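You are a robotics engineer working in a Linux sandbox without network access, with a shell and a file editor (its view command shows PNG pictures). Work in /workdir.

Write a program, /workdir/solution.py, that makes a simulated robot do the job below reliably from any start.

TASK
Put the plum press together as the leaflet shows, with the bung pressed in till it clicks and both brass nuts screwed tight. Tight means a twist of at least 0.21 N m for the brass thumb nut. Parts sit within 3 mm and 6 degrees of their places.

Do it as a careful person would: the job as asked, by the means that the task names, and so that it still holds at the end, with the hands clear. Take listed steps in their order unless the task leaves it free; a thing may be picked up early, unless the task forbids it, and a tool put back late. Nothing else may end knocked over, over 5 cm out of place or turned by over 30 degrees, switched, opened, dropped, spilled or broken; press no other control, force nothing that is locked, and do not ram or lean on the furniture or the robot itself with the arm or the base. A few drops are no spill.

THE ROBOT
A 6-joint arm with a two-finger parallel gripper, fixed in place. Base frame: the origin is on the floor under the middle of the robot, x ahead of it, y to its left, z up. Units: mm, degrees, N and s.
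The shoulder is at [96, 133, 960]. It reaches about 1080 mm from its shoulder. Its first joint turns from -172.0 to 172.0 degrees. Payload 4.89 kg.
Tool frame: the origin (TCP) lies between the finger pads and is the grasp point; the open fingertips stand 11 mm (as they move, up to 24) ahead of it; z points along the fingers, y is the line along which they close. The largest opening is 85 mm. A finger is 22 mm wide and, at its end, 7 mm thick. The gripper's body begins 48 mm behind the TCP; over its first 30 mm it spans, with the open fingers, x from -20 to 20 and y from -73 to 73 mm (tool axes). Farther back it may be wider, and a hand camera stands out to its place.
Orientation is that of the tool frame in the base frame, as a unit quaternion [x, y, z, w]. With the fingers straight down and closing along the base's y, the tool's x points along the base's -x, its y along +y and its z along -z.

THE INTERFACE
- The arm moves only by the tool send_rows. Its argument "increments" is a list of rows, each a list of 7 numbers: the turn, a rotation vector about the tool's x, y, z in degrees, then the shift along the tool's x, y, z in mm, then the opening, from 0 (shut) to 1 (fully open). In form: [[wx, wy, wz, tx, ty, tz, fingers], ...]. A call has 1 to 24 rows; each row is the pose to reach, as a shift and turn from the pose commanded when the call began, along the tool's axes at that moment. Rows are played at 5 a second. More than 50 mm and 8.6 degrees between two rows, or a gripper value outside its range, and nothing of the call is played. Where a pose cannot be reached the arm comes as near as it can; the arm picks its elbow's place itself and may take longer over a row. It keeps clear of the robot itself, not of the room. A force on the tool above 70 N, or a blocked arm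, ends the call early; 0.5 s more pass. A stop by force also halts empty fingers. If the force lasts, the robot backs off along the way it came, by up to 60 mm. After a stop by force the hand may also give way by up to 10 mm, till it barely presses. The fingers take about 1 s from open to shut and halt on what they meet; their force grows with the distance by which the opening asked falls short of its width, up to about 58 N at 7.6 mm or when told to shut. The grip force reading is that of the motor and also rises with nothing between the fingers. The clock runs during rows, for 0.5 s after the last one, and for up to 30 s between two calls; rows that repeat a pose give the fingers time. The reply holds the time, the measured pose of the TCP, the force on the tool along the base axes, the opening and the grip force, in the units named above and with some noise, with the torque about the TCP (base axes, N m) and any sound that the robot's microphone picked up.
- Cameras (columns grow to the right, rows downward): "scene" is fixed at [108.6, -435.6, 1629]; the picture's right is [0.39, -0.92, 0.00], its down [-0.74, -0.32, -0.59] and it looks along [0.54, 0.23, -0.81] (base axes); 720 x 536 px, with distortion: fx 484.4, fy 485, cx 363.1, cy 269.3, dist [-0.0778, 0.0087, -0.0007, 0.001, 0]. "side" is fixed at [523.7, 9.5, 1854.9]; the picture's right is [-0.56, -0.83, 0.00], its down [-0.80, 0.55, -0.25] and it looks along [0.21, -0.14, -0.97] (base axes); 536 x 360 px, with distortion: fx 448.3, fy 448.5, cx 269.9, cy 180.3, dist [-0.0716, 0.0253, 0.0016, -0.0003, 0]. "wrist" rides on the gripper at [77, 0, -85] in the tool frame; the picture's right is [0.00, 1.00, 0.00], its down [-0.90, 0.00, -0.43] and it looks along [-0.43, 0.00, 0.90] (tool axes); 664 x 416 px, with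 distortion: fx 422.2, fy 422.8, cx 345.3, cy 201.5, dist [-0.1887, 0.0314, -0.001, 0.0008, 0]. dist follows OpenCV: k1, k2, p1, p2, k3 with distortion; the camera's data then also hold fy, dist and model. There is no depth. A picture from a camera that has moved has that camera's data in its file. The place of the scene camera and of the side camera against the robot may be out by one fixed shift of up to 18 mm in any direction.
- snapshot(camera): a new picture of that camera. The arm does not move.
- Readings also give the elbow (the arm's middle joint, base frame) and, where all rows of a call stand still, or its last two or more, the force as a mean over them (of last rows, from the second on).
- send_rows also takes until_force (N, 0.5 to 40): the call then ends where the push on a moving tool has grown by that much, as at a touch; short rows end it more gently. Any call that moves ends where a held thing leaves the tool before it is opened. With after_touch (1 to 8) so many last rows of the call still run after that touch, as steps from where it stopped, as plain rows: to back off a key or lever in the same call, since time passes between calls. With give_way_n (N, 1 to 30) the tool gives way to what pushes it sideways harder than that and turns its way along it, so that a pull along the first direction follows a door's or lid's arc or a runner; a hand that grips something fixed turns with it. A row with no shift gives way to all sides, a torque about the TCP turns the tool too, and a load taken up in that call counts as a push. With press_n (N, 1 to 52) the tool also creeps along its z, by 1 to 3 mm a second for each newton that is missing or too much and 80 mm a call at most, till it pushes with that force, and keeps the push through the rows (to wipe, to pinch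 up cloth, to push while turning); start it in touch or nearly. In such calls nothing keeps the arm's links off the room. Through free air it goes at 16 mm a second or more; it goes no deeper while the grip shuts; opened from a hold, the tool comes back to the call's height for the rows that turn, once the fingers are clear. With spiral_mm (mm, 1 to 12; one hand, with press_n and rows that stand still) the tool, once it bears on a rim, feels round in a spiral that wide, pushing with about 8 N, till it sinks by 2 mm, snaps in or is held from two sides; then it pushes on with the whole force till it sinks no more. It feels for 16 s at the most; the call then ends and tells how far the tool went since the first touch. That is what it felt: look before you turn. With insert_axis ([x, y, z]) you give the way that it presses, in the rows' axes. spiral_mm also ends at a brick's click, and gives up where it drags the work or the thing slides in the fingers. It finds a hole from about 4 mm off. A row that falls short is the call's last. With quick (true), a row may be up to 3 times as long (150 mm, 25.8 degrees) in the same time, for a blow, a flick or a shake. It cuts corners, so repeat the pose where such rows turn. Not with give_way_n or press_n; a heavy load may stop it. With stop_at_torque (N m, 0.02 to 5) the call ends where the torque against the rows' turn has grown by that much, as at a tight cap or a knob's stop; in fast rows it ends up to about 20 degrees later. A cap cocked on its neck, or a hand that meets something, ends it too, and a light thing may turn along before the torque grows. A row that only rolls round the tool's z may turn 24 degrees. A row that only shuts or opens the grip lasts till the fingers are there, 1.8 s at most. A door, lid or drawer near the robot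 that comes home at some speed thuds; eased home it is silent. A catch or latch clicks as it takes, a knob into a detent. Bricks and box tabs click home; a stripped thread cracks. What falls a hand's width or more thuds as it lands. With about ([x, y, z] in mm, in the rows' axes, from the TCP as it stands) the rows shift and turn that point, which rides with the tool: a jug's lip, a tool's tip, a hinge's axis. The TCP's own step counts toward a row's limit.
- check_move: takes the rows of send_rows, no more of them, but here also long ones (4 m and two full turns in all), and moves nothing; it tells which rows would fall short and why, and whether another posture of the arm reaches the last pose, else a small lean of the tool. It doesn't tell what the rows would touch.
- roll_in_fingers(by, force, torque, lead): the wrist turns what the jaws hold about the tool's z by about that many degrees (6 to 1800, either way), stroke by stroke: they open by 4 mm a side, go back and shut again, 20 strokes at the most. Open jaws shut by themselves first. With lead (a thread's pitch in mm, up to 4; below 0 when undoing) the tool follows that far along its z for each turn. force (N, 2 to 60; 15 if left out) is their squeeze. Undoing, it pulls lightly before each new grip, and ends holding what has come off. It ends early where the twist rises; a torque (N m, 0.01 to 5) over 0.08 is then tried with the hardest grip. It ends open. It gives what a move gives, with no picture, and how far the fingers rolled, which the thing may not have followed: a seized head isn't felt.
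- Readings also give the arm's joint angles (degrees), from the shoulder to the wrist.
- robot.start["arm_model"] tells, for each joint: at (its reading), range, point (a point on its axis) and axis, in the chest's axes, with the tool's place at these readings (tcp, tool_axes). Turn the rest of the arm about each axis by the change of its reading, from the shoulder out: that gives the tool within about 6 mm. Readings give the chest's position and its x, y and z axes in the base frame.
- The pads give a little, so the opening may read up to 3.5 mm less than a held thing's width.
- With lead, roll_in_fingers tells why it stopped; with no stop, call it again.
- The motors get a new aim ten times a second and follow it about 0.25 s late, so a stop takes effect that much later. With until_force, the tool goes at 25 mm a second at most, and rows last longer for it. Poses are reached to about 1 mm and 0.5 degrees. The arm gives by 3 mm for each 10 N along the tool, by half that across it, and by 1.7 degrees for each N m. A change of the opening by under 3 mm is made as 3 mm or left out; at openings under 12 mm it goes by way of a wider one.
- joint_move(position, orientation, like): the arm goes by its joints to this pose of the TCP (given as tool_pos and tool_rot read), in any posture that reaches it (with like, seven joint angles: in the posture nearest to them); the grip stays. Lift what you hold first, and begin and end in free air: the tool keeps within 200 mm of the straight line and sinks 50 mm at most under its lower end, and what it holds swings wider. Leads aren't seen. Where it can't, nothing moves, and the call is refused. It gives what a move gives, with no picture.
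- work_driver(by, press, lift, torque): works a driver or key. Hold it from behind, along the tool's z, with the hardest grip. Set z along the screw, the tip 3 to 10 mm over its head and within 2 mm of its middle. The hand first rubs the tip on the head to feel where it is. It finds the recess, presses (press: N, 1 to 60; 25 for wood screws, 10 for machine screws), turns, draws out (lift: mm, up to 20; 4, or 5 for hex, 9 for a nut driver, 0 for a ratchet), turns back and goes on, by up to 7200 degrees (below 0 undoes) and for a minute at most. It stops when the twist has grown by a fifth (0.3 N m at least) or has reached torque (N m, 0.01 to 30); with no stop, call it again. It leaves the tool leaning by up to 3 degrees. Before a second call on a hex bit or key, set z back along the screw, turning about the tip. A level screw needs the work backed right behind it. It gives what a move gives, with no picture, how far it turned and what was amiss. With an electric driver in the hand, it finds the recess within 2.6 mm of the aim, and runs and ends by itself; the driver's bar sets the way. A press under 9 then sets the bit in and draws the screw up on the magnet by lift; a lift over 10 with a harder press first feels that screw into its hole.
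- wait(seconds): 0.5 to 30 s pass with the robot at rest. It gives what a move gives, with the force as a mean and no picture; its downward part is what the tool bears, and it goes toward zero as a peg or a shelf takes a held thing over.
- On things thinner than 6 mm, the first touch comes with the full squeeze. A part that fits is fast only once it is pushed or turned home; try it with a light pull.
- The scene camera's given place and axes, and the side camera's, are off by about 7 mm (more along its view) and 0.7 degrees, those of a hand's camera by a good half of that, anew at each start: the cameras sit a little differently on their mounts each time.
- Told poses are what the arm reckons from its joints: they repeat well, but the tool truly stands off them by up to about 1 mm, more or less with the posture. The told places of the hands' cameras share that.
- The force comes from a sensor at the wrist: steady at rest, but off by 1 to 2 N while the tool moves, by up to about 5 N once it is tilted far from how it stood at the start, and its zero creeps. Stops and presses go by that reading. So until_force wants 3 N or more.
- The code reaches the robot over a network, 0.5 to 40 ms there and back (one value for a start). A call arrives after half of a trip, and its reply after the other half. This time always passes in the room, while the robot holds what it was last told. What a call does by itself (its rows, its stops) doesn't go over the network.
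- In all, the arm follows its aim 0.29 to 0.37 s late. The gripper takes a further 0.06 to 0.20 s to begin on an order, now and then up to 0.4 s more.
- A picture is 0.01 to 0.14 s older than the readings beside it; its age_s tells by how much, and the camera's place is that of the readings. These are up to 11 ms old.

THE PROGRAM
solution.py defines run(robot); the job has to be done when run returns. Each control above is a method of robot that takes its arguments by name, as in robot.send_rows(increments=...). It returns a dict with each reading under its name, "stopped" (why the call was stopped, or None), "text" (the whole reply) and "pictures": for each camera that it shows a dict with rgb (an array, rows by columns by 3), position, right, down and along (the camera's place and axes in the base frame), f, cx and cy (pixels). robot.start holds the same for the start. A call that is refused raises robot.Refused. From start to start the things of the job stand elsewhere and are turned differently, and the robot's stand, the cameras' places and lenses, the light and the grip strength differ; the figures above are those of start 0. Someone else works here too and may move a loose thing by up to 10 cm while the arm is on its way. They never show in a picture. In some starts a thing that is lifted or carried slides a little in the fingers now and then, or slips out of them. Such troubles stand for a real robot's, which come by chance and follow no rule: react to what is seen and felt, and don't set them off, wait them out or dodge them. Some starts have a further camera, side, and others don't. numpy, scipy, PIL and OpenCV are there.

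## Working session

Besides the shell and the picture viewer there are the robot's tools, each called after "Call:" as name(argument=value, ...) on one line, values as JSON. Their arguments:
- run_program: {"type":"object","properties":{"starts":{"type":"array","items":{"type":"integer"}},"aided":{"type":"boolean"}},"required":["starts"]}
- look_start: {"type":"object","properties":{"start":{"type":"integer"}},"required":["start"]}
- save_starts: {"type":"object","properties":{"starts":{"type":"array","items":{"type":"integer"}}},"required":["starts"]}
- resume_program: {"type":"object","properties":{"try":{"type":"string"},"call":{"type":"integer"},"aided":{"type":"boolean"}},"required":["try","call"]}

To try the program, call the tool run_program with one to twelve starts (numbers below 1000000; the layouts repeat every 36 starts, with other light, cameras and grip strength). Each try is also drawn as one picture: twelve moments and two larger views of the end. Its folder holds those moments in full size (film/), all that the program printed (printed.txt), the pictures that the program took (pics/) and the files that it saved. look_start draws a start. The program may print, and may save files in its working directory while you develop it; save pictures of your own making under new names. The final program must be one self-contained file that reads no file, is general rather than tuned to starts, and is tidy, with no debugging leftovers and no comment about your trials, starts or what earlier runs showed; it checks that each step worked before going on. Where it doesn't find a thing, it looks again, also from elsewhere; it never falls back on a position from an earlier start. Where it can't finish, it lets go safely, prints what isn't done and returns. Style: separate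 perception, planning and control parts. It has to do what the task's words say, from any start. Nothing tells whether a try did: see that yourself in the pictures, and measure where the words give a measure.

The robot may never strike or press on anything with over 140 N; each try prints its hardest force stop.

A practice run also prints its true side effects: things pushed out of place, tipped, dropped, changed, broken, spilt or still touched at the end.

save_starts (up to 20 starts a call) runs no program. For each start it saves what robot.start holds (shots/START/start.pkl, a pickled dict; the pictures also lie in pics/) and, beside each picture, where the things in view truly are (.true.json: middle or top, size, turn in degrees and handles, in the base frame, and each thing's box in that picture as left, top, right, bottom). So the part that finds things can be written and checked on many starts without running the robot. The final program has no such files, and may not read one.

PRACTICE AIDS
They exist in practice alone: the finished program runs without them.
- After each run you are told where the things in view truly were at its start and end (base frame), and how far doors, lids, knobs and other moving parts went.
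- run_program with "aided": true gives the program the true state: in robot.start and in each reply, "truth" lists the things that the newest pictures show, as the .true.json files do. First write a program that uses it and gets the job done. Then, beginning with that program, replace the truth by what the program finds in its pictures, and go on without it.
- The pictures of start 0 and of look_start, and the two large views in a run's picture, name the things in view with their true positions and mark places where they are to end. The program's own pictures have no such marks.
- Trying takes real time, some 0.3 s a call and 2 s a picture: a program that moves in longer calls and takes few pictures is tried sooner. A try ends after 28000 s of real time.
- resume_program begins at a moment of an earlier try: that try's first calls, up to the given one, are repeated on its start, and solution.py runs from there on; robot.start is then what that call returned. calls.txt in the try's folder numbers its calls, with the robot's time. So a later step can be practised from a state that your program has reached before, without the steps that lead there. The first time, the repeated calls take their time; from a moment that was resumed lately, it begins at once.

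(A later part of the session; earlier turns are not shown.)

```bash
cd /workdir && cat runs/015_start28/printed.txt | cut -c1-200 | head -70; cat runs/013_start0/printed.txt | cut -c1-400 | head -40; cat exp11.py
```

```text
   0.0 cand pan v f (0.41 n282 750.0 -150.1 740.0 y-132 t0) (0.27 n289 753.6 -141.6 740.0 y-132 t0) 1.5s
   0.0 cand pan v f (0.44 n186 762.8 -143.8 740.0 y-133 t0) 0.7s
   4.7 cand pan v 0 (0.43 n488 753.6 -149.1 740.0 y-132 t0) 3.2s
  19.1 calib (0.49 n6147 752.0 -150.0 740.6 y-133 t0) [ 0.6  1.   2.5  0.2 -0.2  0. ]
  19.1 cand rack v 0,1,2,3,4 (0.52 n538 942.9 41.6 740.0 y43 t0) (0.30 n426 498.2 -335.1 740.0 y45 t0) (0.27 n300 1117.2 -331.2 740.0 y49 t0) 4.3s
  19.1 board rack (0.48 n1190 943.0 41.5 740.0 y-137 t0)
  19.1 cand tray v 0,1,2,3,4 (0.29 n564 530.0 -345.7 740.0 y45 t0) (0.24 n583 530.0 -324.5 740.0 y135 t0) (0.17 n368 1153.8 -243.2 740.0 y49 t0) 4.1s
  19.1 board tray (0.40 n790 530.2 -345.9 740.0 y-135 t0)
  31.9 cand leaflet v 0,1,2,3,4,5 (0.36 n306 949.5 -318.5 741.7 y-131 t0) (0.34 n247 1000.8 -259.3 741.7 y-131 t0) (0.32 n248 1017.9 -239.5 741.7 y-131 t0) 7.6s
  54.7 check stave v 7,8,9 0.54 n278 [ 0.  -0.2  0.2 -0.   0.   0.3]
  54.7 check stave v 7,8,9 0.50 n248 [-0.  -0.2  0.2 -0.  -0.3  0.3]
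  54.7 check stave v 7,8,9 0.57 n310 [ 0.2 -0.1  0.2 -0.   0.  -0.2]
  54.7 check stave v 7,8,9 0.49 n263 [ 0.  -0.1  0.3  0.2 -0.1 -0.4]
  54.7 check stave v 7,8,9 0.57 n245 [-0.2 -0.1  0.3  0.   0.3  0.1]
  54.7 check stave v 7,8,9 0.52 n201 [-0.2 -0.2  0.2  0.1  0.1 -0.2]
  54.7 check stave v 7,8,9 0.56 n271 [-0.2 -0.2  0.3  0.1  0.1 -0.3]
  54.7 check stave v 7,8,9 0.53 n200 [-0.3 -0.2  0.1  0.   0.3 -0.4]
  54.7 check stave v 7,8,9 0.48 n236 [-0.5 -0.2  0.1  0.1 -0.1 -0.2]
  54.7 check stave v 7,8,9 0.44 n172 [-0.7 -0.1  0.   0.   0.5 -0.2]
  67.8 check yoke v 11,12,13 0.58 n1673 [-0.4  0.1  0.7 -0.2 -0.1  0.1]
  67.8 cand hoop v 6,7,8,9 (0.52 n795 1062.7 97.0 756.7 y72 t0) (0.44 n233 751.2 -150.8 744.6 y72 t20) (0.36 n313 748.9 -146.4 751.2 y73 t11) 5.6s
  84.2 cand hoop v 14,15,16 (0.54 n1170 1062.5 97.1 756.6 y-0 t0) (0.15 n1127 1059.2 99.7 763.8 y-0 t12) (0.12 n1180 1051.0 97.9 769.7 y-47 t14) 1.0s
  84.2 cand piston v 6,7,8,9 (0.43 n356 972.8 201.9 757.1 y72 t0) (0.18 n360 973.6 202.0 764.5 y-98 t16) (0.20 n188 750.0 -149.9 756.8 y68 t25) 7.5s
 100.4 cand piston v 17,18,19 (0.49 n493 972.4 201.7 757.0 y-120 t0) (0.26 n491 971.5 200.2 758.5 y49 t16) (0.25 n505 970.8 202.1 759.1 y-14 t17) 1.3s
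 100.4 cand handle v 10,11,12,13 (0.49 n350 605.1 -293.0 765.4 y-137 t2) (0.40 n336 605.1 -293.1 765.3 y43 t106) (0.39 n324 605.1 -293.0 765.3 y-137 t94) 16.2s
 129.3 cand handle v 20,21,22 (0.51 n492 605.5 -292.7 764.7 y43 t1) (0.40 n452 605.5 -292.7 764.7 y43 t96) (0.40 n457 605.5 -292.7 764.7 y-137 t83) 1.7s
 129.3 cand nut v 10,11,12,13 (0.57 n174 572.0 -231.1 765.6 y-144 t3) (0.51 n189 428.8 -252.3 748.7 y-144 t2) (0.21 n167 577.3 -229.8 768.1 y-56 t91) 2.7s
 141.8 cand nut v 23,24,25 (0.66 n325 572.7 -230.7 764.7 y80 t1) (0.19 n308 573.5 -223.1 766.5 y-92 t63) (0.05 n395 573.7 -217.2 768.4 y-94 t102) 1.5s
 141.8 cand nut v 10,11,12,13 (0.51 n189 428.8 -252.3 748.7 y-144 t2) (0.41 n170 572.1 -231.0 765.4 y-144 t3) (0.14 n129 577.6 -230.3 767.0 y-4 t92) 2.5s
 154.5 cand nut v 26,27,28 (0.74 n326 428.1 -252.5 748.4 y0 t0) (0.13 n372 425.1 -258.5 757.9 y-115 t104) (0.08 n285 440.0 -252.3 754.6 y-180 t59) 1.5s
 154.5 cand bung v 10,11,12,13 (0.32 n81 572.2 -468.1 749.0 y-144 t80) (0.11 n148 582.7 -312.9 765.7 y52 t94) (0.09 n158 602.2 -291.5 774.8 y-180 t175) 7.2s
 174.5 cand bung v 29,30,31 (0.46 n294 572.1 -468.2 749.9 y50 t95) (0.28 n301 572.4 -468.0 749.8 y-144 t78) (0.16 n277 560.8 -474.5 748.4 y-24 t37) 1.5s
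CPU 76.854100159
step roll 126.7 Qz 0.37 w 28.3 z 920.7 []
step roll 128.5 Qz 0.49 w 28.3 z 920.7 []
step roll 130.3 Qz 0.58 w 28.3 z 920.6 []
back roll 129.3 Qz -0.08 w 28.3 z 920.6 []
roll t 272.1 p [650.3, -263.3, 920.9] aimd [-0.2 -0.1 -0.2] F [0.4, -0.3, -0.2] Q [0.03, 0.04, 0.0] w 42.0 0.0 ['mean force: [0.28, -0.06, -0.19]', 'stops so far: 1, the hardest at 71 N', 'fingers rolled: 0.0', 'strokes: 2', 'stopped: the twist at the wrist rose to the torque asked for']
roll roll -53.1 Qz 0.0 w 42.0 z 920.9 ['fingers rolled: 0.0', 'strokes: 2', 'stopped: the twist at the wrist rose to the torque asked for']
handle [ 0.14 -0.04  0.    0.   -0.   -0.13] 0.5056373416714809
(np.float64(2.7751081288839146), np.float64(18.775108128881357))
grip t 283.0 p [528.2, -375.6, 782.0] aimd [0.02 0.05 0.34] F [0.4, -0.2, 0.3] Q [0.0, 0.05, 0.01] w 23.5 57.9 ['mean force: [0.26, -0.04, 0.28]', 'stops so far: 1, the hardest at 71 N']
lift t 284.9 p [527.6, -375.2, 812.2] aimd [ 0.48 -0.22  0.2 ] F [0.1, -0.4, -0.9] Q [0.07, 0.01, -0.05] w 23.5 57.5 ['mean force: [0.25, -0.19, -1.08]', 'stops so far: 1, the hardest at 71 N']
inhand [ 1.08  0.18  1.12  2.84 -1.13  0.15] 0.38966455480380574
yoke [ 0.32  0.62  0.   -0.    0.   -0.21] 0.3392031543624771
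touch t 295.8 p [708.4, -194.3, 964.9] aimd [-0.85 -0.06  0.  ] F [0.6, -0.4, -0.1] Q [0.03, 0.01, 0.0] w 23.5 57.7 ['stops so far: 1, the hardest at 71 N', "stopped in row 9: the force on the tool changed by as much as was asked; the commanded pose now lies on the row's line, as far along as the tool got"]
err [-0.59  0.63  0.1  -0.01  0.   -0.05]
spiral t 301.4 p [705.3, -193.9, 965.6] aimd [0. 0. 0.] F [6.2, -2.5, -1.8] Q [-0.05, -0.02, -0.03] w 23.5 58.0 ['mean force: [0.84, -0.41, 6.68]', 'the tool went since the first touch: [-3.0, 0.4, 0.6]', 'stops so far: 1, the hardest at 71 N', 'stopped in row 3: it sank and bears again, or is held from two sides; the commanded pose is now the measured one']
err [ 1.03 -1.7   0.8   0.96  0.18  0.1 ]
press t 302.9 p [707.0, -194.4, 965.0] aimd [-3.23  0.49 -6.88] F [8.5, -1.3, 18.1] Q [0.07, -0.03, 0.0] w 23.5 57.2 ['mean force: [7.81, -1.29, 14.31]', 'stops so far: 1, the hardest at 71 N']
err [0.25 0.08 0.21 1.47 0.45 0.1 ]
placed [ 0.7   0.3   0.45 -0.35 -0.08  0.04] 0.483674808884774
step roll -83.4 Qz 0.63 w 28.8 z 920.5 []
step roll -80.1 Qz 0.49 w 28.8 z 920.5 []
step roll -76.9 Qz 0.43 w 28.8 z 920.5 []
step roll -73.8 Qz 0.33 w 28.8 z 920.4 []
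step roll -70.6 Qz 0.29 w 28.8 z 920.4 []
step roll -67.7 Qz 0.23 w 28.8 z 920.4 []
step roll -64.2 Qz 0.1 w 28.3 z 920.4 []
step roll -61.5 Qz 0.01 w 28.3 z 920.4 []
step roll -58.2 Qz -0.06 w 28.1 z 920.4 []
step roll -54.8 Qz -0.2 w 27.1 z 920.4 []
step roll -52.5 Qz 0.15 w 26.9 z 920.4 []
step roll -50.3 Qz 0.59 w 26.9 z 920.4 []
step roll -47.7 Qz 0.91 w 27.1 z 920.4 []
step roll -44.6 Qz 0.8 w 27.6 z 920.4 []
step roll -41.5 Qz 0.79 w 28.1 z 920.3 []
step roll -38.3 Qz 0.65 w 28.3 z 920.3 []
def run(robot):
    g=Rig(robot); tr=robot.start['truth']; g.opening=85
    def get(n): return [t for t in tr if n in t['name']]
    pickle.dump(dict(pictures=robot.start['pictures'],truth=tr),open('start.pkl','wb'))
    p=get('pan'); P=np.array(p[0]['centre'],float) if p else np.array([690,-245,800.]); P[2]=780
    b=bearing(P-SHOULDER)
    def view(name,t,yaw,pitch,d):
        T=looking_at(t,yaw,pitch,d)
        while not reachable(T) and pitch>35: pitch-=3; T=looking_at(t,yaw,pitch,d)
        z=max(1000,g.aim[2,3],T[2,3])
        if min(g.aim[2,3],T[2,3])<1000: g.go(raised(g.aim,max(0.1,1000-g.aim[2,3])),raised(T,max(0.1,1000-T[2,3])),T)
        else: g.go(T)
        g.snap(name); all_truth.extend(g.truth or [])
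    all_truth=list(tr)
    view('o',P,b,68,600)
    tr=all_truth; p=get('pan')[-1]; pan=upright([*p['centre'][:2],740],p['yaw'])@shift(0,18,0); P=apply(pan,[0,0,40])
    view('c0',P,b-75,62,320); view('c1',P,b,42,340); view('c2',P,b+75,62,320); view('c3',P,b,85,300)
    st={tuple(t['centre']) for t in get('stave')}; st=np.array(sorted(st)); yaw=get('stave')[0]['yaw']; yaw=-135+wrap(yaw+135,180)
    R=upright([*st.mean(0)[:2],760],yaw)@shift(-67.5,0,0); n=yaw+90
    view('r0',apply(R,[-30,40,0]),n+45,62,420); view('r1',apply(R,[-20,30,0]),n,64,430); view('r2',apply(R,[0,30,0]),n-30,58,420)
    y=get('yoke')[-1]; yaw=-135+wrap(y['yaw']+135,180); Y=upright([*y['centre'][:2],760],yaw)@shift(0,-70,0); n=yaw+90
    view('t0',apply(Y,[0,30,0]),n+30,62,400); view('t1',apply(Y,[10,40,0]),n,82,420); view('t2',apply(Y,[20,30,0]),n-40,62,400)
    pickle.dump(all_truth,open('truth.pkl','wb'))
```

```bash
cd /workdir && cat runs/012_start0/printed.txt | cut -c1-330 | head -70; cat runs/011_start0/printed.txt | cut -c1-330 | head -40
```

```text
None
nut [-0.05  0.07  5.12  0.   -0.    3.43] 0.6605882861420017
off -14.709422272269265
0.0 -149.70942227226925
grip t 194.6 p [649.9, -263.4, 925.8] aimd [-0.04 -0.18 -0.  ] F [0.3, -0.4, 0.0] Q [0.04, 0.01, 0.01] w 28.1 22.0 ['mean force: [-0.3, -0.43, 0.13]', 'stops so far: 1, the hardest at 71 N']
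turn t 197.9 p [650.0, -263.3, 924.8] aimd [-0.14 -0.28 -0.05] F [0.2, 0.0, 0.2] Q [-0.02, -0.02, 0.02] w 26.9 16.8 ['stops so far: 1, the hardest at 71 N']
(571.5104661048782, 150.1550872020713)
back t 202.5 p [650.1, -263.4, 924.7] aimd [-0.24 -0.18  0.05] F [0.1, 0.1, 0.0] Q [-0.01, 0.02, 0.01] w 38.4 0.0 ['stops so far: 1, the hardest at 71 N']
grip t 204.4 p [650.1, -263.4, 924.7] aimd [-0.24 -0.18  0.05] F [-0.1, -0.2, 0.5] Q [0.02, -0.02, 0.03] w 28.8 27.5 ['mean force: [0.14, -0.25, 0.16]', 'stops so far: 1, the hardest at 71 N']
turn t 207.7 p [650.3, -263.5, 923.5] aimd [-0.44 -0.08  0.21] F [-0.1, -0.2, 0.0] Q [-0.02, -0.03, 0.02] w 28.3 26.5 ['stops so far: 1, the hardest at 71 N']
(571.3800212570449, 150.04210300740033)
back t 212.1 p [650.3, -263.3, 923.4] aimd [-0.44 -0.28  0.31] F [0.3, -0.2, -0.3] Q [0.04, 0.04, -0.03] w 37.7 0.1 ['stops so far: 1, the hardest at 71 N']
grip t 214.2 p [650.2, -263.3, 923.5] aimd [-0.34 -0.28  0.21] F [0.3, 0.0, -0.2] Q [0.0, 0.02, -0.03] w 28.8 27.7 ['mean force: [0.15, -0.22, -0.11]', 'stops so far: 1, the hardest at 71 N']
turn t 217.9 p [649.8, -263.6, 922.6] aimd [0.05 0.02 0.07] F [0.1, -0.3, 0.0] Q [0.05, 0.03, 0.02] w 28.8 27.8 ['stops so far: 1, the hardest at 71 N']
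(570.1690209686847, 149.9842373111305)
back t 222.3 p [649.8, -263.4, 922.6] aimd [ 0.05 -0.18  0.07] F [0.2, -0.5, -0.2] Q [0.08, 0.02, 0.0] w 37.9 0.1 ['stops so far: 1, the hardest at 71 N']
grip t 224.3 p [650.3, -264.0, 922.5] aimd [-0.45  0.42  0.17] F [0.3, -0.4, 0.1] Q [0.07, 0.0, 0.01] w 26.9 17.2 ['mean force: [0.43, -0.37, -0.08]', 'stops so far: 1, the hardest at 71 N']
turn t 227.6 p [650.6, -263.6, 921.7] aimd [-0.75  0.02 -0.07] F [0.0, 0.4, -0.2] Q [0.05, -0.05, 0.02] w 26.9 16.7 ['stops so far: 1, the hardest at 71 N']
(570.3390043280012, 150.52766273558046)
back t 232.0 p [650.0, -263.7, 921.5] aimd [-0.15  0.12  0.13] F [0.3, -0.3, -0.1] Q [0.04, 0.0, -0.02] w 38.4 0.0 ['stops so far: 1, the hardest at 71 N']
nut 0.954755125828417 [-0.18 -0.01  1.18 -0.   -0.   -3.96] 0.6185535779666906
slow t 235.1 p [650.0, -263.7, 921.6] aimd [-0.15  0.12 -0.05] F [0.3, 0.0, -0.5] Q [0.0, 0.0, 0.02] w 28.8 58.0 ['stops so far: 1, the hardest at 71 N']
(570.4984935130869, -125.68873595985454)
slow t 236.6 p [650.0, -263.7, 921.5] aimd [-0.15  0.12 -0.04] F [0.3, 0.1, -0.5] Q [-0.02, 0.04, 0.02] w 28.8 58.1 ['stops so far: 1, the hardest at 71 N']
(570.5143701206025, -102.03813065648337)
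slow t 238.0 p [649.9, -263.7, 921.4] aimd [-0.05  0.12 -0.02] F [0.0, -0.3, 0.0] Q [0.03, -0.01, 0.04] w 28.8 57.8 ['stops so far: 1, the hardest at 71 N']
(570.7997388170196, -78.00908799832848)
slow t 239.5 p [649.8, -263.7, 921.3] aimd [ 0.05  0.12 -0.  ] F [0.4, -0.1, -0.2] Q [0.03, 0.04, 0.02] w 28.8 57.5 ['stops so far: 1, the hardest at 71 N']
(570.1407860337397, -53.728002794246414)
slow t 241.0 p [649.8, -263.6, 921.2] aimd [0.05 0.02 0.01] F [0.5, -0.2, -0.6] Q [0.04, 0.06, 0.03] w 28.8 58.2 ['stops so far: 1, the hardest at 71 N']
(569.8712111157321, -29.817777611178986)
slow t 242.5 p [649.8, -263.6, 921.2] aimd [ 0.05  0.02 -0.07] F [0.0, -0.2, 0.0] Q [0.03, -0.02, 0.01] w 28.8 57.8 ['stops so far: 1, the hardest at 71 N']
(569.6592347993763, -6.006241154963234)
slow t 244.0 p [649.9, -263.5, 921.1] aimd [-0.05 -0.08 -0.05] F [0.1, -0.2, 0.2] Q [0.03, 0.0, 0.02] w 28.8 58.0 ['stops so far: 1, the hardest at 71 N']
(569.4485925565958, 18.130759171873564)
slow t 245.5 p [649.9, -263.5, 921.0] aimd [-0.05 -0.08 -0.04] F [-0.7, -0.3, 0.1] Q [0.16, -0.24, 0.03] w 28.8 57.8 ['stops so far: 1, the hardest at 71 N']
(568.6748527785581, 42.10706414580941)
slow t 247.0 p [649.8, -263.4, 920.8] aimd [ 0.05 -0.18  0.08] F [0.1, 0.1, -0.2] Q [0.01, -0.03, 0.03] w 28.8 57.8 ['stops so far: 1, the hardest at 71 N']
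(568.2812261484524, 66.16390013515753)
slow t 248.7 p [649.8, -263.4, 920.7] aimd [ 0.05 -0.18  0.1 ] F [0.5, -0.3, 0.3] Q [0.03, 0.07, 0.03] w 28.8 57.9 ['stops so far: 1, the hardest at 71 N']
(568.362301721343, 90.25673788953951)
slow t 250.1 p [649.9, -263.4, 920.6] aimd [-0.05 -0.18  0.11] F [0.2, -0.2, -0.2] Q [-0.1, 0.05, 0.07] w 28.8 58.3 ['stops so far: 1, the hardest at 71 N']
(568.5653143344424, 114.00449474027472)
slow t 251.4 p [649.9, -263.5, 920.6] aimd [0. 0. 0.] F [0.2, -0.1, -0.2] Q [0.0, -0.01, -0.11] w 28.3 58.1 ['stops so far: 1, the hardest at 71 N', 'stopped in row 4: the torque grew by the amount asked; the commanded pose is now the measured one']
(569.428484239182, 125.37989034224327)
yoke [-0.1  -0.12 -0.   -0.    0.   -0.01] 0.6072848445338117
down t 89.5 p [544.1, -431.1, 873.7] aimd [ 0.26 -0.16  0.01] F [-0.1, 0.2, 0.3] Q [-0.03, -0.04, -0.01] w 24.0 0.0 ['mean force: [-0.02, 0.05, 0.6]', 'stops so far: 1, the hardest at 71 N']
grip t 91.0 p [544.1, -431.1, 873.7] aimd [ 0.26 -0.16  0.01] F [-0.3, 0.1, 0.7] Q [0.08, -0.15, -0.01] w 7.9 57.5 ['mean force: [0.01, 0.03, 0.63]', 'stops so far: 1, the hardest at 71 N']
lift t 93.1 p [544.2, -431.2, 923.6] aimd [ 0.12 -0.11  0.13] F [0.2, -0.3, -3.3] Q [0.05, -0.01, -0.02] w 7.9 57.3 ['mean force: [0.24, -0.22, -3.07]', 'stops so far: 1, the hardest at 71 N']
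inhand [-0.2   0.22 -0.63 -0.2   0.06 -0.16] 0.635328638626267
inhand [ 0.05  0.17 -0.46 -0.15  0.46 -0.  ] 0.5374486202313631
pan [0.34 0.15 0.   0.   0.   0.05] 0.523608751705199 1189
err [-0.16  0.91 32.34  0.05 -0.07  0.07]
push t 101.1 p [707.6, -194.3, 964.9] aimd [-0.19  0.92  0.  ] F [-0.3, -0.6, -1.7] Q [0.15, -0.11, -0.02] w 7.9 57.3 ['stops so far: 1, the hardest at 71 N', "stopped in row 13: the force on the tool changed by as much as was asked; the commanded pose now lies on the row's line, as far along as the tool got"]
err [ 0.52  0.77 -0.26  0.01  0.04 -0.04]
yoke [-0.22  0.12 -0.04 -0.22  0.13  0.01] 0.4829882478032103
nut [ -0.17  -0.12  -0.    -0.    -0.   -12.78] 0.5996693533098966
(372.16327322848747, -78.3527038969932) (np.float64(4.232738416026471), np.float64(22.20435646874421))
grip t 113.5 p [456.3, -278.6, 785.6] aimd [ 0.46 -0.15 -0.36] F [0.1, -0.2, 1.1] Q [0.0, -0.01, -0.01] w 28.1 57.7 ['mean force: [-0.09, -0.26, 0.75]', 'stops so far: 1, the hardest at 71 N']
lift t 115.4 p [456.2, -278.5, 815.8] aimd [ 0.54 -0.23 -0.53] F [-0.1, -0.4, -1.2] Q [0.06, -0.03, -0.01] w 28.1 57.8 ['mean force: [-0.06, -0.38, -0.99]', 'stops so far: 1, the hardest at 71 N']
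inhand [-0.51  0.46 -0.76  0.07  1.42 -1.9 ] 0.6770476352054311
touch t 120.8 p [649.8, -263.1, 928.3] aimd [-0.37 -0.56 -0.  ] F [0.1, 0.0, 1.0] Q [0.01, -0.03, -0.18] w 27.6 57.4 ['stops so far: 1, the hardest at 71 N', "stopped in row 8: the force on the tool changed by as much as was asked; the commanded pose now lies on the row's line, as far along as the tool got"]
err [ 0.06 -0.67  8.2  -0.03  0.01 -0.62]
press t 122.1 p [649.7, -263.0, 928.3] aimd [-0.91 -0.57 -1.82] F [2.4, 1.5, 4.8] Q [0.0, -0.02, -0.3] w 27.6 57.5 ['mean force: [2.2, 1.11, 3.62]', 'stops so far: 1, the hardest at 71 N']
err [ 0.2  -0.69  8.2  -0.03  0.01 -0.62]
roll t 181.2 p [650.3, -263.6, 926.4] aimd [-1.51  0.03  0.08] F [0.0, -0.3, 0.2] Q [0.04, -0.02, -0.01] w 42.0 0.0 ['mean force: [-0.1, -0.2, -0.14]', 'stops so far: 1, the hardest at 71 N', 'fingers rolled: 690.0', 'strokes: 7']
t: 181.2
tool_pos: [650.3, -263.6, 926.4]
tool_rot: [0.993, -0.122, 0.005, 0.0]
force: [0.0, -0.3, 0.2]
mean force: [-0.1, -0.2, -0.14]
torque: [0.04, -0.02, -0.01]
gripper_width: 42.0
gripper_force: 0.0
joint angles: [-36.2, 25.1, 0.0, 91.8, 117.4, 89.7, 157.9]
elbow: [209.9, -101.0, 1345.1]
chest position: [0.0, 0.1, 960.0]
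chest axes: [[1.0, 0.0, 0.0], [0.0, 1.0, 0.0], [0.0, 0.0, 1.0]]
stops so far: 1, the hardest at 71 N
fingers rolled: 690.0
strokes: 7
err [  -0.23    0.17    6.3    -0.52   -0.27 -154.24]
```

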